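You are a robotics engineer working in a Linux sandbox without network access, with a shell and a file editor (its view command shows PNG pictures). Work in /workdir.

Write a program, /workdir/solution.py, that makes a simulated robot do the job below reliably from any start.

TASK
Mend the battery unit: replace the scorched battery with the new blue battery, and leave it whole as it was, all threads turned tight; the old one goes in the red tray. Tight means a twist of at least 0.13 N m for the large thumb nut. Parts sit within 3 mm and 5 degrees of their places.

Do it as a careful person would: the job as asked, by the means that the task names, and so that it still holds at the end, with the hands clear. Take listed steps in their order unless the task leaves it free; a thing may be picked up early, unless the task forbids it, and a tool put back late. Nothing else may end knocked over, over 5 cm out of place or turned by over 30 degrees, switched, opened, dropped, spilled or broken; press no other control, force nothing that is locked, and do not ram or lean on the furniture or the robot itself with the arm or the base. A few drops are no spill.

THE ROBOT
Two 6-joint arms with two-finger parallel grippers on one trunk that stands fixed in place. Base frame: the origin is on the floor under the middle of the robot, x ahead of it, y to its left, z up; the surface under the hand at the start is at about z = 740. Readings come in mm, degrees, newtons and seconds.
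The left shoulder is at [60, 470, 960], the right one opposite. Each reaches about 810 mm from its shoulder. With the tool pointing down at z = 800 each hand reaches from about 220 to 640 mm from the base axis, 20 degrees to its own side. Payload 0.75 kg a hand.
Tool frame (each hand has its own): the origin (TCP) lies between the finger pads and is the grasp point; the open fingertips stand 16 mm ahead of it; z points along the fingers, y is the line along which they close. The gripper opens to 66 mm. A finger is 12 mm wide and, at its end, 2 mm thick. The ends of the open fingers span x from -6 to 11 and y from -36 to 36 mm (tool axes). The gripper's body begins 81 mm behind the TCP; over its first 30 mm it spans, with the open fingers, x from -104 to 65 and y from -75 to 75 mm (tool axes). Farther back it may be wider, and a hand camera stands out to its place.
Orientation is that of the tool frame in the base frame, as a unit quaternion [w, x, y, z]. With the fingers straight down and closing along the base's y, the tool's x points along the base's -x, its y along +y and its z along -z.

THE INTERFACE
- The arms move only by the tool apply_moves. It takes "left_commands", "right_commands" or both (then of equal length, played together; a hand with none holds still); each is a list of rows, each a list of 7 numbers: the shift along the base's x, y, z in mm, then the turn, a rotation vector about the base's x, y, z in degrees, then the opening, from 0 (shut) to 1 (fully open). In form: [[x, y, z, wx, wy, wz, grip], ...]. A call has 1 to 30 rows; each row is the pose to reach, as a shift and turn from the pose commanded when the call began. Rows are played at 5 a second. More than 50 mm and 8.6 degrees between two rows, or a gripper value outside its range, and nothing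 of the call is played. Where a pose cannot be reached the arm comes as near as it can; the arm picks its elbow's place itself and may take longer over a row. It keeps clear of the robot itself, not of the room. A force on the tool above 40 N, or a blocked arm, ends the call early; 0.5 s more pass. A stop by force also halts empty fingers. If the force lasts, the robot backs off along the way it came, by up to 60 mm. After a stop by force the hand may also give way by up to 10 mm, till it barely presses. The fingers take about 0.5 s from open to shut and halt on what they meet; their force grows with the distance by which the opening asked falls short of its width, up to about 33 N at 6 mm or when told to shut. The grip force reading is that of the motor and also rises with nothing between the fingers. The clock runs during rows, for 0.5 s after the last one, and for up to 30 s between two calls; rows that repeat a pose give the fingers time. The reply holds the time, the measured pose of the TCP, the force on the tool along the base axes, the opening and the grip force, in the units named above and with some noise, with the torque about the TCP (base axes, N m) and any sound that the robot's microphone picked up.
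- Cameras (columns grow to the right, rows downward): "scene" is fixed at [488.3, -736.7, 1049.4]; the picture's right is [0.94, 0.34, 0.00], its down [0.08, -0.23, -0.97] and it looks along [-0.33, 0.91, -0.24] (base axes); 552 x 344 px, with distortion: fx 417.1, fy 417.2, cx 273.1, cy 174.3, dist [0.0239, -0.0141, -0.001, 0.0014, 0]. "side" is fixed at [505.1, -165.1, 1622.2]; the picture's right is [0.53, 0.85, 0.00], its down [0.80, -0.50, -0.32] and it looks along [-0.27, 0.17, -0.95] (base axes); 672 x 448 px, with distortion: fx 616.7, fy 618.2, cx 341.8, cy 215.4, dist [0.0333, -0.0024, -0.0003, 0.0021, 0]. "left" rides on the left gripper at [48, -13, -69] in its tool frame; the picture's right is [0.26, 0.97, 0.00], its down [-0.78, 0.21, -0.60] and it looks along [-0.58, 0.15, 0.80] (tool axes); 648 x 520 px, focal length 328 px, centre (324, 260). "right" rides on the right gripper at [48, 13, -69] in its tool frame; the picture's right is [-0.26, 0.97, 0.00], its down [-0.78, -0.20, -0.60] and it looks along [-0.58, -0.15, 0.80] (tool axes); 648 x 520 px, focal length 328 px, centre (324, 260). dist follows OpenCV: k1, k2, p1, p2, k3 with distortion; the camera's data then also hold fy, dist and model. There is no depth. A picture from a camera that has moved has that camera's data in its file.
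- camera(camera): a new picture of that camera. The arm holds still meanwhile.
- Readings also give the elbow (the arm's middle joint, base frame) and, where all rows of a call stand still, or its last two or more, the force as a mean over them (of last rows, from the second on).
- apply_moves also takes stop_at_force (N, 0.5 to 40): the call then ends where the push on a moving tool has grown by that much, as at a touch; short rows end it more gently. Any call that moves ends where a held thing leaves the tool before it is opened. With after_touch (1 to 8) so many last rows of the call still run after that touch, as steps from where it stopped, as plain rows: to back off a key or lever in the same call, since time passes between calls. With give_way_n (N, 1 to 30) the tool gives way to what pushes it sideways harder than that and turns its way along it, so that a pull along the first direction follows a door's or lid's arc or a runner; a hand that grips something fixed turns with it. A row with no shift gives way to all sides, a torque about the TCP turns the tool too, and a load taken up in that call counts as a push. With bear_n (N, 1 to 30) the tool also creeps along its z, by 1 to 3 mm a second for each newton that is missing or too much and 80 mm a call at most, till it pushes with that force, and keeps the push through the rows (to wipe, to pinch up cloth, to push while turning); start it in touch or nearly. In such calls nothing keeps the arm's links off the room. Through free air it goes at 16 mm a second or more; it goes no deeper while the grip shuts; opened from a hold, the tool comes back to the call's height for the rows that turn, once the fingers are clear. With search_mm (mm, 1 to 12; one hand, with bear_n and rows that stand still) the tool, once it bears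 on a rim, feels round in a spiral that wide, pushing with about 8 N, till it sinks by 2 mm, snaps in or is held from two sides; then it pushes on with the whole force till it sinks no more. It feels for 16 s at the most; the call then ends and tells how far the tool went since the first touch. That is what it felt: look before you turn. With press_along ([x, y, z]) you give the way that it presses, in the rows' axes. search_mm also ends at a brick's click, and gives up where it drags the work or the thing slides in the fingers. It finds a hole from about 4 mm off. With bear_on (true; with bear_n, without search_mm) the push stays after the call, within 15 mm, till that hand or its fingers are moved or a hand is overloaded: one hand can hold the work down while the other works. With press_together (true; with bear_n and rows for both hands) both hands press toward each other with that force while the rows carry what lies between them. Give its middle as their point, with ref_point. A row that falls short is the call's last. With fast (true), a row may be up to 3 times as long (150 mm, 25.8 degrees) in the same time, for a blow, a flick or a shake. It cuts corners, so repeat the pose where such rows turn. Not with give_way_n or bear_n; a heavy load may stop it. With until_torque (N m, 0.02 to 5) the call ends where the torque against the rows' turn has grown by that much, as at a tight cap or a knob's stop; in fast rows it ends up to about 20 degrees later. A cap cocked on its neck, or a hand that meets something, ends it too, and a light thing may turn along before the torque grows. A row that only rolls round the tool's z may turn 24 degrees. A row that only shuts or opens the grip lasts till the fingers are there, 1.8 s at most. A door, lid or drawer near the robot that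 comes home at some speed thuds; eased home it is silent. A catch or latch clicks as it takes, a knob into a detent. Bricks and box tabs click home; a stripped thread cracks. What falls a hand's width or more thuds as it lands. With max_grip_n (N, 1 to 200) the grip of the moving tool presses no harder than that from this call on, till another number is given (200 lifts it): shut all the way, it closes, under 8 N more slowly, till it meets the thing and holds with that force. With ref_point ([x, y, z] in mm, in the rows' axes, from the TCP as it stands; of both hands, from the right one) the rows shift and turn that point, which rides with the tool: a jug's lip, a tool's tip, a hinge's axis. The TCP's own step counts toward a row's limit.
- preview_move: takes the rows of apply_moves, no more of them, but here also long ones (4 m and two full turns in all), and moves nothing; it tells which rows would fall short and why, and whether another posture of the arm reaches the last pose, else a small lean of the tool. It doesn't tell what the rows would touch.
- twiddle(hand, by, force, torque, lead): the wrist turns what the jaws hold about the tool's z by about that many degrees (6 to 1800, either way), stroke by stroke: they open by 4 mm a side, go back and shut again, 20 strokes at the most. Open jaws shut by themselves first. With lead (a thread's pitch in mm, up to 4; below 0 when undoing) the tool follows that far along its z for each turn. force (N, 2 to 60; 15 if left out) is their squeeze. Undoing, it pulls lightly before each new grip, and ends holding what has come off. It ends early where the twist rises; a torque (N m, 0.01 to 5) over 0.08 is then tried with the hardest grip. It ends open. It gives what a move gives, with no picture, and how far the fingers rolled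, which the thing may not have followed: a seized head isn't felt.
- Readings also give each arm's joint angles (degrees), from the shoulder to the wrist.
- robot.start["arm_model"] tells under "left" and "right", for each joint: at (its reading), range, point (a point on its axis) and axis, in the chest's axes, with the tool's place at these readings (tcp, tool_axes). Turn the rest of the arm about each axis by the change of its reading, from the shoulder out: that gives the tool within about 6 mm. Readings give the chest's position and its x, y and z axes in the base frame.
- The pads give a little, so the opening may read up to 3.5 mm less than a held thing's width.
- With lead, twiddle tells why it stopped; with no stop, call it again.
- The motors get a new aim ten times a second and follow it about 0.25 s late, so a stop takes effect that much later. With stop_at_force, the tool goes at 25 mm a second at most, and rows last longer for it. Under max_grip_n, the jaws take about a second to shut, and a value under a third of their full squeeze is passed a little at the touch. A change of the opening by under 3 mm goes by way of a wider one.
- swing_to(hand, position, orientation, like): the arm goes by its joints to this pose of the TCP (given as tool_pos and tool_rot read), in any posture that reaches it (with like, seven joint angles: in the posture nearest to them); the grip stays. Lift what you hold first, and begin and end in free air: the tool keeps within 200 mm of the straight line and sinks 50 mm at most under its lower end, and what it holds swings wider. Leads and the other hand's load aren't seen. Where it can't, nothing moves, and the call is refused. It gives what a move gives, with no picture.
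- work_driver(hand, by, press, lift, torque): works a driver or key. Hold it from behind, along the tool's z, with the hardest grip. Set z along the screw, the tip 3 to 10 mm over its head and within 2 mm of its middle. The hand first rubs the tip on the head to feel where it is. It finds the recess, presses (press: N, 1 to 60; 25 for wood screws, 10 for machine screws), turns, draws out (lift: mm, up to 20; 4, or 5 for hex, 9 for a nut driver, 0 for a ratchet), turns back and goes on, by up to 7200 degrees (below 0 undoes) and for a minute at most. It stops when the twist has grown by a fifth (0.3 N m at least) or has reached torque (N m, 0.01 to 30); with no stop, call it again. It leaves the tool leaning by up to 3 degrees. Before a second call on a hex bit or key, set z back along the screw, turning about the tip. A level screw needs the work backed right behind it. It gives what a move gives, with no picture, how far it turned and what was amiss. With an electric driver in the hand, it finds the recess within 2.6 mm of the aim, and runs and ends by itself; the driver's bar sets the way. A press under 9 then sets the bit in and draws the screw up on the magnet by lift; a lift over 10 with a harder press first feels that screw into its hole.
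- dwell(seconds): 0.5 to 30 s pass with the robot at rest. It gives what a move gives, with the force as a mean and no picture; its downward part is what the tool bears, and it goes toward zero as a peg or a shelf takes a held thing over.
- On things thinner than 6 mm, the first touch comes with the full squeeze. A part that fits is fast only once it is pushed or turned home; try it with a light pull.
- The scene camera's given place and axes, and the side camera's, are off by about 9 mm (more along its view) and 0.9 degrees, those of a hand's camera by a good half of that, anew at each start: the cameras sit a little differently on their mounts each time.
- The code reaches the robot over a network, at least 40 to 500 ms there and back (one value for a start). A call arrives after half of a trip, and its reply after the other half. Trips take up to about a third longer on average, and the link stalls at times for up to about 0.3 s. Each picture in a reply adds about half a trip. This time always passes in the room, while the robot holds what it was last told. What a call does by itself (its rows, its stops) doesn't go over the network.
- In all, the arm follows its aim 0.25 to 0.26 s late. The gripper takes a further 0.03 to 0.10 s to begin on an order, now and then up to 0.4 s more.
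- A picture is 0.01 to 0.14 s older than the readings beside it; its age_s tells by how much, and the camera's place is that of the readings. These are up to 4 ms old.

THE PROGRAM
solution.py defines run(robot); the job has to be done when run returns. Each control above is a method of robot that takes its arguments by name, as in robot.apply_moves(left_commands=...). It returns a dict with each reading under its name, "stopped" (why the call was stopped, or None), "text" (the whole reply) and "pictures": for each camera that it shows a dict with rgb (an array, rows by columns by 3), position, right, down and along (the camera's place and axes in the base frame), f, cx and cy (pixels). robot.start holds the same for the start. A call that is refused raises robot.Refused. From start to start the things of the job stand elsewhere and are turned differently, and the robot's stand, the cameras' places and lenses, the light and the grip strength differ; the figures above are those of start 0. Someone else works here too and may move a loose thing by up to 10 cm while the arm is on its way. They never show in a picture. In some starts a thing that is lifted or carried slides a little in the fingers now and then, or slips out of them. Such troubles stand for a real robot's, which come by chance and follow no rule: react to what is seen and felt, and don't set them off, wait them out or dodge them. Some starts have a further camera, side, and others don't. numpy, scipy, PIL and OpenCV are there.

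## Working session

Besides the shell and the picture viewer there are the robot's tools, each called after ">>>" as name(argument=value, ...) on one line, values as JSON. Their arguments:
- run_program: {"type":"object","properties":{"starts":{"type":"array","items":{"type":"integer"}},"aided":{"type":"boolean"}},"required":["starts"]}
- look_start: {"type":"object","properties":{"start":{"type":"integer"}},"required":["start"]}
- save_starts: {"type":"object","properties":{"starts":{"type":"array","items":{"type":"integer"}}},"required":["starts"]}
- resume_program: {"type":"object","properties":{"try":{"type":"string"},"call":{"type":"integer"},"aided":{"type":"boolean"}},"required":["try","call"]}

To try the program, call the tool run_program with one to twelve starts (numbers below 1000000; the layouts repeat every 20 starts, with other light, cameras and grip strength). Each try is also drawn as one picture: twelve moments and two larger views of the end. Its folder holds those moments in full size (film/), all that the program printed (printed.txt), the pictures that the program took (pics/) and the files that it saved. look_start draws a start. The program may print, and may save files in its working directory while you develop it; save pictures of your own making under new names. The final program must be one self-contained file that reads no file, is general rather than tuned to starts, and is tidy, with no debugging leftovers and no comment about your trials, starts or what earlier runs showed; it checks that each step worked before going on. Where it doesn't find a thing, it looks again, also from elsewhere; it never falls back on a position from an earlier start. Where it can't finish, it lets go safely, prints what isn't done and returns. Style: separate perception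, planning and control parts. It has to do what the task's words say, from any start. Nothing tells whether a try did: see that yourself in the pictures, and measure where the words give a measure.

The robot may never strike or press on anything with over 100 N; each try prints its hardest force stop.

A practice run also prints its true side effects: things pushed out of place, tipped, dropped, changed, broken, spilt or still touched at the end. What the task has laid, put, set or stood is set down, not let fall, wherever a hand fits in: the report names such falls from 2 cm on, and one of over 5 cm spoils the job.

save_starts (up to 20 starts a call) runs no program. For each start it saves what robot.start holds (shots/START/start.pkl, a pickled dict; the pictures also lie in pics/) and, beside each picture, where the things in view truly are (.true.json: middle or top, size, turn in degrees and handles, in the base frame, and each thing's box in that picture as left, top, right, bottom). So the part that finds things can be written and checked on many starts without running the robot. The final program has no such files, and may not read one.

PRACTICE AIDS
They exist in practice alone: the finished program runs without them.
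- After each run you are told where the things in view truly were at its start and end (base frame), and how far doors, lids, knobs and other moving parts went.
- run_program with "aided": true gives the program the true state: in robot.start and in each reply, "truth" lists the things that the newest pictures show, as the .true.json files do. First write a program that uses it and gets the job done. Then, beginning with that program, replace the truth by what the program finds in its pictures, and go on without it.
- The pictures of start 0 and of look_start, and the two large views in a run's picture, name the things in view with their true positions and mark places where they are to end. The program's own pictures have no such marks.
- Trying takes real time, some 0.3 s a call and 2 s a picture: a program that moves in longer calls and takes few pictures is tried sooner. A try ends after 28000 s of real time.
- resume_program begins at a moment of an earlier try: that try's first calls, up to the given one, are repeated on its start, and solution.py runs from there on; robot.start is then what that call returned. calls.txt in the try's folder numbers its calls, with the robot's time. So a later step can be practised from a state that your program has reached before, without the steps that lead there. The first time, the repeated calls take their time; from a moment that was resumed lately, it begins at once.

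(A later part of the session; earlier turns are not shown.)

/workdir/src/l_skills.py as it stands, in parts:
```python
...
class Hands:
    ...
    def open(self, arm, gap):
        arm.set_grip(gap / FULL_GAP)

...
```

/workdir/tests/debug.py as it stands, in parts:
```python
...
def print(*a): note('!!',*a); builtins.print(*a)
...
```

>>> run_program(starts=[46,47,48,50,52,53,54,55,56,57,64,69], aided=true)

```text
start 46: the program ran to its end; ended at 602 s after 369 calls; force stops 0; side effects: none; picture: runs/060_start46/film.png
truly, at the start (base frame, mm): blue battery middle [365.0, -56.0, 763.0], turned -90.0 degrees; blue battery middle [443.0, 124.0, 749.0], turned -147.0 degrees; yellow clamp bar middle [365.0, -90.0, 778.0], turned -90.0 degrees; large thumb nut middle [365.0, -90.0, 789.0], turned -90.0 degrees; scorched battery middle [365.0, -124.0, 763.0], turned -90.0 degrees; red tray top [284.0, -294.0, 744.0], turned -88.0 degrees; battery unit case middle [365.0, -90.0, 765.0], turned -90.0 degrees; insulating tape middle [495.0, -10.0, 749.0], turned -90.0 degrees; small screw middle [549.0, 79.0, 756.0], turned 70.0 degrees; red plug middle [401.0, -460.0, 746.0], turned -90.0 degrees; pencil middle [585.0, -295.0, 744.0], turned 8.0 degrees; small screw middle [561.0, 121.0, 756.0], turned -24.0 degrees; steel parts dish middle [570.0, 100.0, 761.0], turned -90.0 degrees; small screw middle [581.0, 90.0, 756.0], turned 23.0 degrees; red tray middle [284.0, -294.0, 753.0], turned -88.0 degrees; parts bin middle [590.0, -150.0, 802.0], turned -90.0 degrees
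truly, at the end (base frame, mm): blue battery middle [362.0, -59.0, 763.0], turned -90.0 degrees; blue battery middle [361.0, -127.0, 763.0], turned -90.0 degrees; yellow clamp bar middle [362.0, -93.0, 778.0], turned -90.0 degrees; large thumb nut middle [362.0, -93.0, 789.0], turned 41.0 degrees; scorched battery middle [285.0, -293.0, 753.0], turned -87.0 degrees; red tray top [284.0, -294.0, 744.0], turned -88.0 degrees; red tray middle [284.0, -294.0, 753.0], turned -88.0 degrees; red plug middle [401.0, -460.0, 746.0], turned -90.0 degrees; red lead middle [315.0, -510.0, 743.0]; cell tester's contact clip middle [515.0, 283.0, 770.0], turned to -0.0 degrees (shut 0.0, open 100.0); battery unit case middle [362.0, -93.0, 765.0], turned -90.0 degrees; cell tester middle [545.0, 280.0, 754.0], turned -96.0 degrees; red plug middle [401.0, -560.0, 746.0], turned -90.0 degrees; pencil middle [585.0, -295.0, 744.0], turned 8.0 degrees; white plug middle [400.0, -612.0, 746.0], turned -90.0 degrees; parts bin middle [590.0, -150.0, 802.0], turned -90.0 degrees
truly, parts that move: cell tester's contact clip turns from 0 (shut) to 100 (open) degrees: -0 at the start, -0 to -0 on the way, -0 at the end; tester's TEST key slides from 0 (shut) to 2 (open) mm: -0 at the start, -0 to -0 on the way, -0 at the end; cell charger's contact clip turns from 0 (shut) to 100 (open) degrees: -0 at the start, -0 to -0 on the way, -0 at the end
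The thumb nut is tight at about 0.35 N m.
The battery unit is mended.

start 47: the program ran to its end; ended at 614 s after 375 calls; force stops 0; side effects: none; picture: runs/060_start47/film.png
truly, at the start (base frame, mm): blue battery middle [365.0, -56.0, 763.0], turned -90.0 degrees; blue battery middle [395.0, 75.0, 749.0], turned -10.0 degrees; yellow clamp bar middle [365.0, -90.0, 778.0], turned -90.0 degrees; large thumb nut middle [365.0, -90.0, 789.0], turned -90.0 degrees; scorched battery middle [365.0, -124.0, 763.0], turned -90.0 degrees; red tray top [304.0, -258.0, 744.0], turned -115.0 degrees; red tray middle [304.0, -258.0, 753.0], turned -115.0 degrees; battery unit case middle [365.0, -90.0, 765.0], turned -90.0 degrees; pencil middle [585.0, -295.0, 744.0], turned 8.0 degrees; parts bin middle [590.0, -150.0, 802.0], turned -90.0 degrees; red plug middle [401.0, -460.0, 746.0], turned -90.0 degrees; insulating tape middle [495.0, -10.0, 749.0], turned -90.0 degrees; red lead middle [315.0, -510.0, 743.0]; used adapter board middle [645.0, -135.0, 748.0], turned -104.0 degrees; red plug middle [401.0, -560.0, 746.0], turned -90.0 degrees; used adapter board middle [678.0, -170.0, 748.0], turned -82.0 degrees
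truly, at the end (base frame, mm): blue battery middle [365.0, -56.0, 763.0], turned -91.0 degrees; blue battery middle [364.0, -124.0, 763.0], turned 89.0 degrees; yellow clamp bar middle [364.0, -90.0, 778.0], turned -91.0 degrees; large thumb nut middle [364.0, -89.0, 789.0], turned 49.0 degrees; scorched battery middle [306.0, -257.0, 753.0], turned -116.0 degrees; red tray top [305.0, -258.0, 744.0], turned -115.0 degrees; red tray middle [305.0, -258.0, 753.0], turned -115.0 degrees; red plug middle [401.0, -460.0, 746.0], turned -90.0 degrees; red lead middle [315.0, -510.0, 743.0]; cell tester's contact clip middle [515.0, 283.0, 770.0], turned to -0.0 degrees (shut 0.0, open 100.0); tester's TEST key middle [525.0, 257.0, 764.0], slid to -0.0 (shut 0.0, open 2.0); small circuit board middle [500.0, 420.0, 744.0], turned -83.0 degrees; cell tester middle [545.0, 280.0, 754.0], turned -96.0 degrees; red plug middle [401.0, -560.0, 746.0], turned -90.0 degrees; battery unit case middle [364.0, -89.0, 765.0], turned -91.0 degrees; pencil middle [585.0, -295.0, 744.0], turned 8.0 degrees
truly, parts that move: cell tester's contact clip turns from 0 (shut) to 100 (open) degrees: -0 at the start, -0 to -0 on the way, -0 at the end; tester's TEST key slides from 0 (shut) to 2 (open) mm: -0 at the start, -0 to -0 on the way, -0 at the end; cell charger's contact clip turns from 0 (shut) to 100 (open) degrees: -0 at the start, -0 to -0 on the way, -0 at the end
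The thumb nut is tight at about 0.28 N m.
The battery unit is mended.

start 48: the program ran to its end; ended at 667 s after 371 calls; force stops 0; side effects: none; picture: runs/060_start48/film.png
truly, at the start (base frame, mm): blue battery middle [365.0, -6.0, 763.0], turned -90.0 degrees; blue battery middle [335.0, 160.0, 749.0], turned -28.0 degrees; yellow clamp bar middle [365.0, -40.0, 778.0], turned -90.0 degrees; large thumb nut middle [365.0, -40.0, 789.0], turned -90.0 degrees; scorched battery middle [365.0, -74.0, 763.0], turned -90.0 degrees; red tray top [331.0, -219.0, 744.0], turned -76.0 degrees; red tray middle [331.0, -219.0, 753.0], turned -76.0 degrees; battery unit case middle [365.0, -40.0, 765.0], turned -90.0 degrees; parts bin middle [590.0, -100.0, 802.0], turned -90.0 degrees; red plug middle [401.0, -410.0, 746.0], turned -90.0 degrees; pencil middle [585.0, -245.0, 744.0], turned 8.0 degrees; insulating tape middle [495.0, 40.0, 749.0], turned -90.0 degrees; red lead middle [315.0, -460.0, 743.0]; steel parts dish middle [570.0, 150.0, 761.0], turned -90.0 degrees; used adapter board middle [645.0, -85.0, 748.0], turned -104.0 degrees; tester's TEST key middle [525.0, 307.0, 764.0], slid to -0.0 (shut 0.0, open 2.0)
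truly, at the end (base frame, mm): blue battery middle [364.0, -7.0, 763.0], turned -90.0 degrees; blue battery middle [363.0, -74.0, 763.0], turned 90.0 degrees; yellow clamp bar middle [364.0, -41.0, 778.0], turned -91.0 degrees; large thumb nut middle [364.0, -41.0, 789.0], turned 112.0 degrees; scorched battery middle [333.0, -218.0, 753.0], turned -90.0 degrees; red tray top [331.0, -219.0, 744.0], turned -76.0 degrees; red tray middle [331.0, -219.0, 753.0], turned -76.0 degrees; red plug middle [401.0, -410.0, 746.0], turned -90.0 degrees; red lead middle [315.0, -460.0, 743.0]; cell tester's contact clip middle [515.0, 333.0, 770.0], turned to -0.0 degrees (shut 0.0, open 100.0); red plug middle [401.0, -510.0, 746.0], turned -90.0 degrees; cell tester middle [545.0, 330.0, 754.0], turned -96.0 degrees; small circuit board middle [500.0, 470.0, 744.0], turned -83.0 degrees; white plug middle [400.0, -562.0, 746.0], turned -90.0 degrees; battery unit case middle [364.0, -41.0, 765.0], turned -90.0 degrees; pencil middle [585.0, -245.0, 744.0], turned 8.0 degrees
truly, parts that move: tester's TEST key slides from 0 (shut) to 2 (open) mm: -0 at the start, -0 to -0 on the way, -0 at the end; cell tester's contact clip turns from 0 (shut) to 100 (open) degrees: -0 at the start, -0 to -0 on the way, -0 at the end
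Trying to put in the new battery: the new battery isn't where it was.
The thumb nut is tight at about 0.27 N m.
The battery unit is mended.

start 50: the program ran to its end; ended at 758 s after 350 calls; force stops 0; side effects: none; picture: runs/060_start50/film.png
truly, at the start (base frame, mm): blue battery middle [415.0, 44.0, 763.0], turned -90.0 degrees; blue battery middle [471.0, 211.0, 749.0], turned -17.0 degrees; yellow clamp bar middle [415.0, 10.0, 778.0], turned -90.0 degrees; large thumb nut middle [415.0, 10.0, 789.0], turned -90.0 degrees; scorched battery middle [415.0, -24.0, 763.0], turned -90.0 degrees; red tray top [383.0, -196.0, 744.0], turned -88.0 degrees; insulating tape middle [545.0, 90.0, 749.0], turned -90.0 degrees; battery unit case middle [415.0, 10.0, 765.0], turned -90.0 degrees; red tray middle [383.0, -196.0, 753.0], turned -88.0 degrees; small screw middle [599.0, 179.0, 756.0], turned 70.0 degrees; small screw middle [611.0, 222.0, 756.0], turned -24.0 degrees; steel parts dish middle [620.0, 200.0, 761.0], turned -90.0 degrees; tester's TEST key middle [574.0, 357.0, 764.0], slid to -0.0 (shut 0.0, open 2.0); cell tester's contact clip middle [565.0, 383.0, 770.0], turned to -0.0 degrees (shut 0.0, open 100.0); cell tester middle [595.0, 380.0, 754.0], turned -96.0 degrees; small screw middle [673.0, 312.0, 742.0], turned 117.0 degrees
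truly, at the end (base frame, mm): blue battery middle [413.0, 46.0, 763.0], turned -91.0 degrees; blue battery middle [412.0, -22.0, 763.0], turned 89.0 degrees; yellow clamp bar middle [412.0, 12.0, 778.0], turned -91.0 degrees; large thumb nut middle [413.0, 12.0, 789.0], turned 174.0 degrees; scorched battery middle [384.0, -195.0, 753.0], turned -103.0 degrees; red tray top [383.0, -195.0, 744.0], turned -88.0 degrees; red lead middle [365.0, -410.0, 743.0]; red plug middle [451.0, -360.0, 746.0], turned -90.0 degrees; red tray middle [383.0, -195.0, 753.0], turned -88.0 degrees; red plug middle [451.0, -460.0, 746.0], turned -90.0 degrees; cell tester's contact clip middle [565.0, 383.0, 770.0], turned to -0.0 degrees (shut 0.0, open 100.0); tester's TEST key middle [574.0, 357.0, 764.0], slid to -0.0 (shut 0.0, open 2.0); yellow plug middle [453.0, -564.0, 746.0], turned -90.0 degrees; cell tester middle [595.0, 380.0, 754.0], turned -96.0 degrees; small circuit board middle [550.0, 520.0, 744.0], turned -83.0 degrees; battery unit case middle [413.0, 12.0, 765.0], turned -91.0 degrees
truly, parts that move: tester's TEST key slides from 0 (shut) to 2 (open) mm: -0 at the start, -0 to -0 on the way, -0 at the end; cell tester's contact clip turns from 0 (shut) to 100 (open) degrees: -0 at the start, -0 to -0 on the way, -0 at the end
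Trying to put on the thumb nut: the thumb nut isn't where it was.
The thumb nut is tight at about 0.33 N m.
The battery unit is mended.

start 52: the program ran to its end; ended at 663 s after 347 calls; force stops 0; side effects: none; picture: runs/060_start52/film.png
truly, at the start (base frame, mm): blue battery middle [315.0, 44.0, 763.0], turned -90.0 degrees; blue battery middle [324.0, 245.0, 749.0], turned -114.0 degrees; yellow clamp bar middle [315.0, 10.0, 778.0], turned -90.0 degrees; large thumb nut middle [315.0, 10.0, 789.0], turned -90.0 degrees; scorched battery middle [315.0, -24.0, 763.0], turned -90.0 degrees; red tray top [313.0, -181.0, 744.0], turned -82.0 degrees; battery unit case middle [315.0, 10.0, 765.0], turned -90.0 degrees; insulating tape middle [445.0, 90.0, 749.0], turned -90.0 degrees; red tray middle [313.0, -181.0, 753.0], turned -82.0 degrees; steel parts dish middle [520.0, 200.0, 761.0], turned -90.0 degrees; parts bin middle [540.0, -50.0, 802.0], turned -90.0 degrees; cell tester's contact clip middle [465.0, 383.0, 770.0], turned to -0.0 degrees (shut 0.0, open 100.0); red plug middle [351.0, -360.0, 746.0], turned -90.0 degrees; pencil middle [535.0, -195.0, 744.0], turned 8.0 degrees; cell tester middle [495.0, 380.0, 754.0], turned -96.0 degrees; used adapter board middle [595.0, -35.0, 748.0], turned -104.0 degrees
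truly, at the end (base frame, mm): blue battery middle [313.0, 43.0, 763.0], turned -90.0 degrees; blue battery middle [313.0, -25.0, 763.0], turned 90.0 degrees; yellow clamp bar middle [313.0, 9.0, 778.0], turned -90.0 degrees; large thumb nut middle [313.0, 9.0, 789.0], turned 143.0 degrees; scorched battery middle [316.0, -180.0, 753.0], turned -83.0 degrees; red tray top [314.0, -181.0, 744.0], turned -82.0 degrees; red plug middle [351.0, -360.0, 746.0], turned -90.0 degrees; red lead middle [265.0, -410.0, 743.0]; red plug middle [351.0, -460.0, 746.0], turned -90.0 degrees; cell tester's contact clip middle [465.0, 383.0, 770.0], turned to -0.0 degrees (shut 0.0, open 100.0); red tray middle [314.0, -181.0, 753.0], turned -82.0 degrees; tester's TEST key middle [475.0, 357.0, 764.0], slid to -0.0 (shut 0.0, open 2.0); white plug middle [350.0, -512.0, 746.0], turned -90.0 degrees; cell tester middle [495.0, 380.0, 754.0], turned -96.0 degrees; yellow plug middle [352.0, -564.0, 746.0], turned -90.0 degrees; steel parts dish middle [520.0, 200.0, 761.0], turned -90.0 degrees
truly, parts that move: cell tester's contact clip turns from 0 (shut) to 100 (open) degrees: -0 at the start, -0 to -0 on the way, -0 at the end; tester's TEST key slides from 0 (shut) to 2 (open) mm: -0 at the start, -0 to -0 on the way, -0 at the end
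Trying to put in the new battery: the new battery isn't where it was.
The thumb nut is tight at about 0.27 N m.
The battery unit is mended.

start 53: the program ran to its end; ended at 708 s after 363 calls; force stops 0; side effects: none; picture: runs/060_start53/film.png
truly, at the start (base frame, mm): blue battery middle [365.0, 44.0, 763.0], turned -90.0 degrees; blue battery middle [261.0, 137.0, 749.0], turned -113.0 degrees; yellow clamp bar middle [365.0, 10.0, 778.0], turned -90.0 degrees; large thumb nut middle [365.0, 10.0, 789.0], turned -90.0 degrees; scorched battery middle [365.0, -24.0, 763.0], turned -90.0 degrees; red tray top [317.0, -153.0, 744.0], turned -103.0 degrees; red tray middle [317.0, -153.0, 753.0], turned -103.0 degrees; insulating tape middle [495.0, 90.0, 749.0], turned -90.0 degrees; small screw middle [549.0, 179.0, 756.0], turned 70.0 degrees; battery unit case middle [365.0, 10.0, 765.0], turned -90.0 degrees; steel parts dish middle [570.0, 200.0, 761.0], turned -90.0 degrees; tester's TEST key middle [525.0, 357.0, 764.0], slid to -0.0 (shut 0.0, open 2.0); small screw middle [581.0, 190.0, 756.0], turned 23.0 degrees; cell tester's contact clip middle [515.0, 383.0, 770.0], turned to -0.0 degrees (shut 0.0, open 100.0); cell tester middle [545.0, 380.0, 754.0], turned -96.0 degrees; red plug middle [401.0, -360.0, 746.0], turned -90.0 degrees
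truly, at the end (base frame, mm): blue battery middle [364.0, 46.0, 763.0], turned -90.0 degrees; blue battery middle [364.0, -22.0, 763.0], turned 90.0 degrees; yellow clamp bar middle [365.0, 12.0, 778.0], turned -90.0 degrees; large thumb nut middle [364.0, 12.0, 789.0], turned 96.0 degrees; scorched battery middle [319.0, -151.0, 753.0], turned -103.0 degrees; red tray top [317.0, -153.0, 744.0], turned -103.0 degrees; red lead middle [315.0, -410.0, 743.0]; red plug middle [401.0, -360.0, 746.0], turned -90.0 degrees; red plug middle [401.0, -460.0, 746.0], turned -90.0 degrees; red tray middle [317.0, -153.0, 753.0], turned -103.0 degrees; cell tester's contact clip middle [515.0, 383.0, 770.0], turned to -0.0 degrees (shut 0.0, open 100.0); tester's TEST key middle [525.0, 357.0, 764.0], slid to -0.0 (shut 0.0, open 2.0); white plug middle [400.0, -512.0, 746.0], turned -90.0 degrees; cell tester middle [545.0, 380.0, 754.0], turned -96.0 degrees; yellow plug middle [402.0, -564.0, 746.0], turned -90.0 degrees; small circuit board middle [500.0, 520.0, 744.0], turned -83.0 degrees
truly, parts that move: tester's TEST key slides from 0 (shut) to 2 (open) mm: -0 at the start, -0 to -0 on the way, -0 at the end; cell tester's contact clip turns from 0 (shut) to 100 (open) degrees: -0 at the start, -0 to -0 on the way, -0 at the end
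The thumb nut is tight at about 0.35 N m.
The battery unit is mended.

start 54: the program ran to its end; ended at 573 s after 308 calls; force stops 0; side effects: none; picture: runs/060_start54/film.png
truly, at the start (base frame, mm): blue battery middle [365.0, -56.0, 763.0], turned -90.0 degrees; blue battery middle [336.0, 43.0, 749.0], turned 6.0 degrees; yellow clamp bar middle [365.0, -90.0, 778.0], turned -90.0 degrees; large thumb nut middle [365.0, -90.0, 789.0], turned -90.0 degrees; scorched battery middle [365.0, -124.0, 763.0], turned -90.0 degrees; red tray top [393.0, -262.0, 744.0], turned -92.0 degrees; red plug middle [401.0, -460.0, 746.0], turned -90.0 degrees; battery unit case middle [365.0, -90.0, 765.0], turned -90.0 degrees; insulating tape middle [495.0, -10.0, 749.0], turned -90.0 degrees; red tray middle [393.0, -262.0, 753.0], turned -92.0 degrees; pencil middle [585.0, -295.0, 744.0], turned 8.0 degrees; red plug middle [401.0, -560.0, 746.0], turned -90.0 degrees; red lead middle [315.0, -510.0, 743.0]; steel parts dish middle [570.0, 100.0, 761.0], turned -90.0 degrees; tester's TEST key middle [525.0, 257.0, 764.0], slid to -0.0 (shut 0.0, open 2.0); white plug middle [400.0, -612.0, 746.0], turned -90.0 degrees
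truly, at the end (base frame, mm): blue battery middle [362.0, -58.0, 763.0], turned -90.0 degrees; blue battery middle [363.0, -126.0, 763.0], turned 90.0 degrees; yellow clamp bar middle [363.0, -92.0, 778.0], turned -90.0 degrees; large thumb nut middle [362.0, -92.0, 789.0], turned -16.0 degrees; scorched battery middle [395.0, -262.0, 753.0], turned -107.0 degrees; red tray top [394.0, -262.0, 744.0], turned -92.0 degrees; red tray middle [394.0, -262.0, 753.0], turned -92.0 degrees; red plug middle [401.0, -460.0, 746.0], turned -90.0 degrees; red lead middle [315.0, -510.0, 743.0]; cell tester's contact clip middle [515.0, 283.0, 770.0], turned to -0.0 degrees (shut 0.0, open 100.0); tester's TEST key middle [525.0, 257.0, 764.0], slid to -0.0 (shut 0.0, open 2.0); small circuit board middle [500.0, 420.0, 744.0], turned -83.0 degrees; battery unit case middle [362.0, -92.0, 765.0], turned -90.0 degrees; cell tester middle [545.0, 280.0, 754.0], turned -96.0 degrees; rechargeable cell middle [538.0, 375.0, 742.0], turned -66.0 degrees; red plug middle [401.0, -560.0, 746.0], turned -90.0 degrees
truly, parts that move: tester's TEST key slides from 0 (shut) to 2 (open) mm: -0 at the start, -0 to -0 on the way, -0 at the end; cell tester's contact clip turns from 0 (shut) to 100 (open) degrees: -0 at the start, -0 to -0 on the way, -0 at the end; cell charger's contact clip turns from 0 (shut) to 100 (open) degrees: -0 at the start, -0 to -0 on the way, -0 at the end
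The thumb nut is tight at about 0.35 N m.
The battery unit is mended.

start 55: the program ran to its end; ended at 589 s after 327 calls; force stops 0; side effects: none; picture: runs/060_start55/film.png
truly, at the start (base frame, mm): blue battery middle [315.0, 44.0, 763.0], turned -90.0 degrees; blue battery middle [344.0, 179.0, 749.0], turned -68.0 degrees; yellow clamp bar middle [315.0, 10.0, 778.0], turned -90.0 degrees; large thumb nut middle [315.0, 10.0, 789.0], turned -90.0 degrees; scorched battery middle [315.0, -24.0, 763.0], turned -90.0 degrees; red tray top [303.0, -174.0, 744.0], turned -97.0 degrees; battery unit case middle [315.0, 10.0, 765.0], turned -90.0 degrees; insulating tape middle [445.0, 90.0, 749.0], turned -90.0 degrees; small screw middle [499.0, 179.0, 756.0], turned 70.0 degrees; steel parts dish middle [520.0, 200.0, 761.0], turned -90.0 degrees; red tray middle [303.0, -174.0, 753.0], turned -97.0 degrees; tester's TEST key middle [474.0, 357.0, 764.0], slid to -0.0 (shut 0.0, open 2.0); parts bin middle [540.0, -50.0, 802.0], turned -90.0 degrees; cell tester's contact clip middle [465.0, 383.0, 770.0], turned to -0.0 degrees (shut 0.0, open 100.0); cell tester middle [495.0, 380.0, 754.0], turned -96.0 degrees; used adapter board middle [595.0, -35.0, 748.0], turned -104.0 degrees
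truly, at the end (base frame, mm): blue battery middle [315.0, 46.0, 763.0], turned -91.0 degrees; blue battery middle [315.0, -23.0, 763.0], turned -91.0 degrees; yellow clamp bar middle [315.0, 11.0, 778.0], turned -91.0 degrees; large thumb nut middle [315.0, 12.0, 789.0], turned -115.0 degrees; scorched battery middle [306.0, -173.0, 753.0], turned -97.0 degrees; red tray top [303.0, -174.0, 744.0], turned -97.0 degrees; red plug middle [351.0, -360.0, 746.0], turned -90.0 degrees; red lead middle [265.0, -410.0, 743.0]; cell tester's contact clip middle [465.0, 383.0, 770.0], turned to -0.0 degrees (shut 0.0, open 100.0); red plug middle [351.0, -460.0, 746.0], turned -90.0 degrees; red tray middle [303.0, -174.0, 753.0], turned -97.0 degrees; tester's TEST key middle [474.0, 357.0, 764.0], slid to -0.0 (shut 0.0, open 2.0); white plug middle [351.0, -512.0, 746.0], turned -90.0 degrees; cell tester middle [495.0, 380.0, 754.0], turned -96.0 degrees; rechargeable cell middle [488.0, 475.0, 742.0], turned -66.0 degrees; yellow plug middle [353.0, -564.0, 746.0], turned -90.0 degrees
truly, parts that move: tester's TEST key slides from 0 (shut) to 2 (open) mm: -0 at the start, -0 to -0 on the way, -0 at the end; cell tester's contact clip turns from 0 (shut) to 100 (open) degrees: -0 at the start, -0 to -0 on the way, -0 at the end
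The thumb nut is tight at about 0.28 N m.
The battery unit is mended.

start 56: the program ran to its end; ended at 640 s after 362 calls; force stops 0; side effects: none; picture: runs/060_start56/film.png
truly, at the start (base frame, mm): blue battery middle [315.0, 44.0, 763.0], turned -90.0 degrees; blue battery middle [253.0, 198.0, 749.0], turned -156.0 degrees; yellow clamp bar middle [315.0, 10.0, 778.0], turned -90.0 degrees; large thumb nut middle [315.0, 10.0, 789.0], turned -90.0 degrees; scorched battery middle [315.0, -24.0, 763.0], turned -90.0 degrees; red tray top [287.0, -163.0, 744.0], turned -74.0 degrees; red tray middle [287.0, -163.0, 753.0], turned -74.0 degrees; battery unit case middle [315.0, 10.0, 765.0], turned -90.0 degrees; insulating tape middle [445.0, 90.0, 749.0], turned -90.0 degrees; parts bin middle [540.0, -50.0, 802.0], turned -90.0 degrees; steel parts dish middle [520.0, 200.0, 761.0], turned -90.0 degrees; pencil middle [535.0, -195.0, 744.0], turned 8.0 degrees; tester's TEST key middle [475.0, 357.0, 764.0], slid to -0.0 (shut 0.0, open 2.0); red plug middle [351.0, -360.0, 746.0], turned -90.0 degrees; cell tester's contact clip middle [465.0, 383.0, 770.0], turned to -0.0 degrees (shut 0.0, open 100.0); used adapter board middle [595.0, -35.0, 748.0], turned -104.0 degrees
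truly, at the end (base frame, mm): blue battery middle [312.0, 48.0, 763.0], turned -90.0 degrees; blue battery middle [311.0, -20.0, 763.0], turned 90.0 degrees; yellow clamp bar middle [311.0, 13.0, 778.0], turned -90.0 degrees; large thumb nut middle [311.0, 14.0, 789.0], turned 120.0 degrees; scorched battery middle [288.0, -159.0, 753.0], turned -89.0 degrees; red tray top [287.0, -163.0, 744.0], turned -74.0 degrees; red plug middle [351.0, -360.0, 746.0], turned -90.0 degrees; red lead middle [265.0, -410.0, 743.0]; cell tester's contact clip middle [465.0, 383.0, 770.0], turned to -0.0 degrees (shut 0.0, open 100.0); red plug middle [351.0, -460.0, 746.0], turned -90.0 degrees; tester's TEST key middle [475.0, 357.0, 764.0], slid to -0.0 (shut 0.0, open 2.0); red tray middle [287.0, -163.0, 753.0], turned -74.0 degrees; cell tester middle [495.0, 380.0, 754.0], turned -96.0 degrees; white plug middle [350.0, -512.0, 746.0], turned -90.0 degrees; rechargeable cell middle [488.0, 475.0, 742.0], turned -66.0 degrees; yellow plug middle [352.0, -564.0, 746.0], turned -90.0 degrees
truly, parts that move: tester's TEST key slides from 0 (shut) to 2 (open) mm: -0 at the start, -0 to -0 on the way, -0 at the end; cell tester's contact clip turns from 0 (shut) to 100 (open) degrees: -0 at the start, -0 to -0 on the way, -0 at the end
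The thumb nut is tight at about 0.28 N m.
The battery unit is mended.

start 57: the program ran to its end; ended at 538 s after 328 calls; force stops 0; side effects: none; picture: runs/060_start57/film.png
truly, at the start (base frame, mm): blue battery middle [365.0, 94.0, 763.0], turned -90.0 degrees; blue battery middle [405.0, 315.0, 749.0], turned 60.0 degrees; yellow clamp bar middle [365.0, 60.0, 778.0], turned -90.0 degrees; large thumb nut middle [365.0, 60.0, 789.0], turned -90.0 degrees; scorched battery middle [365.0, 26.0, 763.0], turned -90.0 degrees; red tray top [354.0, -121.0, 744.0], turned -92.0 degrees; red tray middle [354.0, -121.0, 753.0], turned -92.0 degrees; insulating tape middle [495.0, 140.0, 749.0], turned -90.0 degrees; steel parts dish middle [570.0, 250.0, 761.0], turned -90.0 degrees; tester's TEST key middle [525.0, 407.0, 764.0], slid to -0.0 (shut 0.0, open 2.0); cell tester's contact clip middle [515.0, 433.0, 770.0], turned to -0.0 degrees (shut 0.0, open 100.0); battery unit case middle [365.0, 60.0, 765.0], turned -90.0 degrees; cell tester middle [545.0, 430.0, 754.0], turned -96.0 degrees; red plug middle [401.0, -310.0, 746.0], turned -90.0 degrees; red lead middle [315.0, -360.0, 743.0]; parts bin middle [590.0, 0.0, 802.0], turned -90.0 degrees
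truly, at the end (base frame, mm): blue battery middle [365.0, 93.0, 763.0], turned -90.0 degrees; blue battery middle [366.0, 25.0, 763.0], turned -90.0 degrees; yellow clamp bar middle [365.0, 60.0, 778.0], turned -90.0 degrees; large thumb nut middle [365.0, 59.0, 789.0], turned 106.0 degrees; scorched battery middle [355.0, -120.0, 753.0], turned -92.0 degrees; red tray top [354.0, -121.0, 744.0], turned -92.0 degrees; red lead middle [315.0, -360.0, 743.0]; red plug middle [401.0, -310.0, 746.0], turned -90.0 degrees; red plug middle [401.0, -410.0, 746.0], turned -90.0 degrees; white plug middle [400.0, -462.0, 746.0], turned -90.0 degrees; yellow plug middle [402.0, -514.0, 746.0], turned -90.0 degrees; red tray middle [354.0, -121.0, 753.0], turned -92.0 degrees; cell tester's contact clip middle [515.0, 433.0, 770.0], turned to -0.0 degrees (shut 0.0, open 100.0); tester's TEST key middle [525.0, 407.0, 764.0], slid to -0.0 (shut 0.0, open 2.0); cell tester middle [545.0, 430.0, 754.0], turned -96.0 degrees; insulating tape middle [495.0, 140.0, 749.0], turned -90.0 degrees
truly, parts that move: tester's TEST key slides from 0 (shut) to 2 (open) mm: -0 at the start, -0 to -0 on the way, -0 at the end; cell tester's contact clip turns from 0 (shut) to 100 (open) degrees: -0 at the start, -0 to -0 on the way, -0 at the end
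The thumb nut is tight at about 0.30 N m.
The battery unit is mended.

start 64: the program ran to its end; ended at 750 s after 384 calls; force stops 0; side effects: none; picture: runs/060_start64/film.png
truly, at the start (base frame, mm): blue battery middle [465.0, -6.0, 763.0], turned -90.0 degrees; blue battery middle [481.0, 212.0, 749.0], turned -57.0 degrees; yellow clamp bar middle [465.0, -40.0, 778.0], turned -90.0 degrees; large thumb nut middle [465.0, -40.0, 789.0], turned -90.0 degrees; scorched battery middle [465.0, -74.0, 763.0], turned -90.0 degrees; red tray top [470.0, -200.0, 744.0], turned -102.0 degrees; battery unit case middle [465.0, -40.0, 765.0], turned -90.0 degrees; red tray middle [470.0, -200.0, 753.0], turned -102.0 degrees; insulating tape middle [595.0, 40.0, 749.0], turned -90.0 degrees; small screw middle [649.0, 129.0, 756.0], turned 70.0 degrees; steel parts dish middle [670.0, 150.0, 761.0], turned -90.0 degrees; tester's TEST key middle [625.0, 307.0, 764.0], slid to -0.0 (shut 0.0, open 2.0); cell tester's contact clip middle [615.0, 333.0, 770.0], turned to -0.0 degrees (shut 0.0, open 100.0); red plug middle [501.0, -410.0, 746.0], turned -90.0 degrees
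truly, at the end (base frame, mm): blue battery middle [462.0, -10.0, 763.0], turned -91.0 degrees; blue battery middle [461.0, -78.0, 763.0], turned -91.0 degrees; yellow clamp bar middle [461.0, -43.0, 778.0], turned -91.0 degrees; large thumb nut middle [461.0, -44.0, 789.0], turned 123.0 degrees; scorched battery middle [470.0, -200.0, 753.0], turned -103.0 degrees; red tray top [470.0, -200.0, 744.0], turned -102.0 degrees; red lead middle [415.0, -460.0, 743.0]; red plug middle [501.0, -410.0, 746.0], turned -90.0 degrees; red tray middle [470.0, -200.0, 753.0], turned -102.0 degrees; red plug middle [501.0, -510.0, 746.0], turned -90.0 degrees; cell tester's contact clip middle [615.0, 333.0, 770.0], turned to -0.0 degrees (shut 0.0, open 100.0); white plug middle [500.0, -562.0, 746.0], turned -90.0 degrees; tester's TEST key middle [625.0, 307.0, 764.0], slid to -0.0 (shut 0.0, open 2.0); battery unit case middle [461.0, -44.0, 765.0], turned -91.0 degrees; small circuit board middle [600.0, 470.0, 744.0], turned -83.0 degrees; cell tester middle [645.0, 330.0, 754.0], turned -96.0 degrees
truly, parts that move: tester's TEST key slides from 0 (shut) to 2 (open) mm: -0 at the start, -0 to -0 on the way, -0 at the end; cell tester's contact clip turns from 0 (shut) to 100 (open) degrees: -0 at the start, -0 to -0 on the way, -0 at the end
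Trying to take off the clamp bar: the clamp bar has slipped out of the fingers.
Trying to put on the clamp bar: the clamp bar has been moved.
The thumb nut is tight at about 0.30 N m.
The battery unit is mended.

start 69: the program ran to its end; ended at 698 s after 386 calls; force stops 0; side effects: none; picture: runs/060_start69/film.png
truly, at the start (base frame, mm): blue battery middle [465.0, -6.0, 763.0], turned -90.0 degrees; blue battery middle [366.0, 151.0, 749.0], turned -40.0 degrees; yellow clamp bar middle [465.0, -40.0, 778.0], turned -90.0 degrees; large thumb nut middle [465.0, -40.0, 789.0], turned -90.0 degrees; scorched battery middle [465.0, -74.0, 763.0], turned -90.0 degrees; red tray top [472.0, -204.0, 744.0], turned -85.0 degrees; battery unit case middle [465.0, -40.0, 765.0], turned -90.0 degrees; red tray middle [472.0, -204.0, 753.0], turned -85.0 degrees; insulating tape middle [595.0, 40.0, 749.0], turned -90.0 degrees; red plug middle [501.0, -410.0, 746.0], turned -90.0 degrees; small screw middle [661.0, 172.0, 756.0], turned -24.0 degrees; red lead middle [415.0, -460.0, 743.0]; steel parts dish middle [670.0, 150.0, 761.0], turned -90.0 degrees; tester's TEST key middle [624.0, 307.0, 764.0], slid to -0.0 (shut 0.0, open 2.0)
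truly, at the end (base frame, mm): blue battery middle [465.0, -8.0, 763.0], turned -92.0 degrees; blue battery middle [464.0, -75.0, 763.0], turned -92.0 degrees; yellow clamp bar middle [465.0, -41.0, 778.0], turned -92.0 degrees; large thumb nut middle [464.0, -42.0, 789.0], turned 137.0 degrees; scorched battery middle [475.0, -203.0, 753.0], turned -100.0 degrees; red tray top [472.0, -204.0, 744.0], turned -85.0 degrees; red lead middle [415.0, -460.0, 743.0]; red tray middle [472.0, -204.0, 753.0], turned -85.0 degrees; red plug middle [501.0, -410.0, 746.0], turned -90.0 degrees; red plug middle [501.0, -510.0, 746.0], turned -90.0 degrees; tester's TEST key middle [624.0, 307.0, 764.0], slid to -0.0 (shut 0.0, open 2.0); white plug middle [501.0, -562.0, 746.0], turned -90.0 degrees; battery unit case middle [464.0, -42.0, 765.0], turned -92.0 degrees; cell tester middle [645.0, 330.0, 754.0], turned -96.0 degrees; yellow plug middle [503.0, -614.0, 746.0], turned -90.0 degrees
truly, parts that move: tester's TEST key slides from 0 (shut) to 2 (open) mm: -0 at the start, -0 to -0 on the way, -0 at the end; cell tester's contact clip turns from 0 (shut) to 100 (open) degrees: -0 at the start, -0 to -0 on the way, -0 at the end
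Trying to put in the new battery: the new battery has been moved.
The thumb nut is tight at about 0.30 N m.
The battery unit is mended.
```

```bash
cd /workdir && cat > tools/margins.py <<'E'
import glob,re,sys,numpy as np
from collections import defaultdict
D=defaultdict(list)
for f in sum([glob.glob('/workdir/runs/%s_*/notes.txt'%r) for r in sys.argv[1:]],[]):
    run=f.split('/')[-2]; L=open(f).read().splitlines(); ctx=''
    rises=[float(l.split()[1]) for l in L if l.startswith('rise') and 'None' not in l]
    D['first rise'].append((rises[0],run)); D['last rise'].append((rises[-1],run))
    for i,l in enumerate(L):
        w=l.split()
        if l.startswith('look'): ctx=l; n=0
        if l.startswith(('inspect','lookout','take over','   candidate')): ctx=''
        m=re.match(r'    fit (.*?) (\d+) ([\d.]+) (\d+) \[.*\] \[(.*)\] ([\d.]+)',l)
        if m and ctx:
            nm=m[1]; D['sup '+nm].append((float(m[3]),run+':'+ctx.split()[-1])); D['sur '+nm].append((float(m[6]),run+':'+ctx.split()[-1]))
        if l.startswith('mount'): D['mount'].append((float(w[2]),run))
        if l.startswith('   identify thumb nut') and 'float64' in l: D['nut merit'].append((float(re.search(r'float64\(([\d.]+)',l)[1]),run))
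        if l.startswith('seated') and '[' in l:
            v=np.array(re.findall(r'-?[\d.]+',l),float); D['seat shift'].append((np.abs(v[:3]).max(),run)); D['seat tilt'].append((v[3],run))
        if l.startswith('pass'): D['pass aside'].append((float('(0 0 0)' not in l),run))
        if l.startswith('down'): D['down'].append((float(w[-1]),run))
        if l.startswith('on stud'): v=np.array(re.findall(r'-?[\d.]+',l),float); D['stud xy'].append((np.hypot(*v[:2]),run)); D['stud z'].append((v[2],run))
for k,v in sorted(D.items()):
    v.sort(); print('%-22s n%4d'%(k,len(v)),'lo',[(round(a,2),b[2:].replace('_start','/')) for a,b in v[:4]] if not k.startswith(('sur','seat','pass','stud xy')) else '','med %.2f'%v[len(v)//2][0],'hi',[(round(float(a),2),b[2:].replace('_start','/')) for a,b in v[-4:]] if not k.startswith(('sup','mount','nut m')) else '')
E
python3 tools/margins.py 059 060 | sed 's/np.float64//g; s/[()'"'"']//g'
```

```text
down                   n  89 lo [-2.05, 0/55, -1.87, 0/64, -1.58, 0/55, -1.33, 9/39] med -0.28 hi [1.2, 0/69, 1.71, 0/64, 1.83, 0/48, 2.48, 9/37]
first rise             n  24 lo [-0.01, 0/64, 0.03, 0/69, 0.17, 0/48, 0.2, 0/50] med 0.29 hi [0.42, 0/56, 0.48, 0/55, 0.57, 9/30, 0.6, 0/53]
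last rise              n  24 lo [-1.41, 0/56, -1.17, 0/46, -0.83, 9/36, -0.77, 9/41] med 0.29 hi [0.98, 9/43, 1.06, 9/30, 1.16, 0/55, 1.65, 0/69]
mount                  n  48 lo [0.94, 9/38, 0.95, 9/45, 0.95, 0/50, 0.96, 9/38] med 0.99 hi 
nut merit              n  82 lo [0.69, 0/64, 0.71, 9/34, 0.71, 9/51, 0.72, 9/38] med 1.04 hi 
pass aside             n  74 lo  med 0.00 hi [0.0, 0/69, 0.0, 0/69, 1.0, 9/42, 1.0, 9/42]
seat shift             n  48 lo  med 0.43 hi [0.79, 0/56, 0.89, 9/45, 0.94, 0/54, 0.98, 9/43]
seat tilt              n  48 lo  med 0.51 hi [0.92, 0/69, 0.96, 9/42, 1.0, 9/51, 1.16, 0/54]
stud xy                n  24 lo  med 0.80 hi [1.35, 9/51, 1.56, 0/56, 1.68, 9/42, 2.03, 9/41]
stud z                 n  24 lo [3.81, 0/57, 4.03, 0/47, 4.31, 9/38, 4.35, 9/43] med 4.58 hi [5.0, 0/50, 5.01, 9/30, 5.15, 0/48, 5.84, 9/39]
sup case               n1315 lo [0.0, 9/30:269, 0.0, 9/30:275, 0.0, 9/30:288, 0.0, 9/30:294] med 0.96 hi 
sup clamp bar          n 253 lo [0.0, 9/41:186, 0.0, 9/41:186, 0.0, 9/41:186, 0.42, 9/41:186] med 0.95 hi 
sup good battery       n   8 lo [1.0, 9/39:166, 1.0, 9/39:166, 1.0, 9/39:166, 1.0, 9/45:138] med 1.00 hi 
sup new battery        n 312 lo [0.0, 9/45:138, 0.0, 9/45:138, 0.0, 9/45:138, 0.0, 9/51:179] med 0.97 hi 
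sup red tray           n  24 lo [0.92, 0/48:125, 0.93, 9/36:129, 0.93, 9/42:127, 0.93, 9/51:148] med 1.00 hi 
sup scorched battery   n  80 lo [0.76, 9/40:139, 0.9, 9/40:141, 0.94, 9/39:156, 0.95, 9/39:154] med 1.00 hi 
sup thumb nut          n 503 lo [0.38, 9/51:102, 0.41, 9/51:102, 0.44, 9/51:104, 0.48, 0/56:350] med 0.73 hi 
sur case               n1315 lo  med 0.60 hi [3.11, 9/37:403, 3.17, 9/30:418, 3.3, 9/51:71, 3.32, 9/41:238]
sur clamp bar          n 253 lo  med 0.41 hi [4.26, 0/64:227, 4.53, 0/64:227, 5.18, 0/64:227, 6.4, 0/64:227]
sur good battery       n   8 lo  med 0.68 hi [0.68, 9/39:166, 1.06, 9/45:138, 1.06, 9/45:138, 1.06, 9/45:138]
sur new battery        n 312 lo  med 0.30 hi [3.76, 0/69:164, 3.77, 0/69:164, 3.95, 0/69:164, 4.9, 0/69:164]
sur red tray           n  24 lo  med 0.86 hi [1.13, 0/52:132, 1.13, 0/57:125, 1.24, 9/38:128, 1.65, 9/39:156]
sur scorched battery   n  80 lo  med 0.34 hi [0.85, 9/38:134, 0.91, 0/50:135, 0.99, 9/39:143, 1.94, 9/30:309]
sur thumb nut          n 503 lo  med 0.63 hi [1.71, 9/30:193, 1.76, 9/30:443, 1.83, 9/30:426, 1.98, 9/30:523]
```

```bash
cd /workdir && cat > /tmp/m.py <<'E'
import glob,re,sys,numpy as np
R=[]
for f in sum([glob.glob('/workdir/runs/%s_*/notes.txt'%r) for r in ('046','047','048','058','059','060')],[]):
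    L=open(f).read().splitlines(); v=[]; h=[]
    for i,l in enumerate(L):
        if l.startswith('rise'):
            m=re.match(r'    fit thumb nut (\d+) ([\d.]+) (\d+)',L[i-1]); c=[x for x in L[i-6:i] if x.startswith('look')]
            if m: v.append((float(m[2]),int(m[3]),c[-1].split()[-1] if c else ''))
    v.sort(); R.append((v[0][0],f.split('/')[-2],v[:3],np.median([a[0] for a in v]),min(a[1] for a in v)))
for r in sorted(R)[:12]: print(r[1:])
E
python3 /tmp/m.py; grep -c "rise None" runs/0[456]*/notes.txt | grep -v ":0"
```

```text
('060_start56', [(0.48, 31, '350'), (0.5, 32, '268'), (0.55, 35, '326')], np.float64(0.67), 31)
('047_start16', [(0.5, 32, '279'), (0.56, 36, '250'), (0.61, 39, '241')], np.float64(0.64), 32)
('060_start48', [(0.5, 32, '368'), (0.58, 37, '55'), (0.64, 41, '31')], np.float64(0.73), 32)
('059_start45', [(0.52, 33, '236'), (0.61, 39, '40'), (0.62, 40, '220')], np.float64(0.64), 33)
('059_start42', [(0.53, 34, '343'), (0.64, 41, '76'), (0.66, 42, '35')], np.float64(0.69), 34)
('058_start33', [(0.55, 35, '234'), (0.56, 36, '321'), (0.62, 40, '263')], np.float64(0.69), 35)
('060_start47', [(0.56, 36, '372'), (0.62, 40, '38'), (0.64, 41, '22')], np.float64(0.73), 36)
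('048_start25', [(0.58, 37, '56'), (0.61, 39, '32'), (0.61, 39, '72')], np.float64(0.64), 37)
('058_start35', [(0.58, 37, '75'), (0.69, 44, '221'), (0.69, 44, '24')], np.float64(0.75), 37)
('060_start50', [(0.58, 37, '57'), (0.64, 41, '32'), (0.64, 41, '337')], np.float64(0.72), 37)
('058_start32', [(0.59, 38, '353'), (0.59, 38, '368'), (0.64, 41, '224')], np.float64(0.73), 38)
('047_start7', [(0.61, 39, '39'), (0.66, 42, '56'), (0.66, 42, '75')], np.float64(0.7), 39)
```

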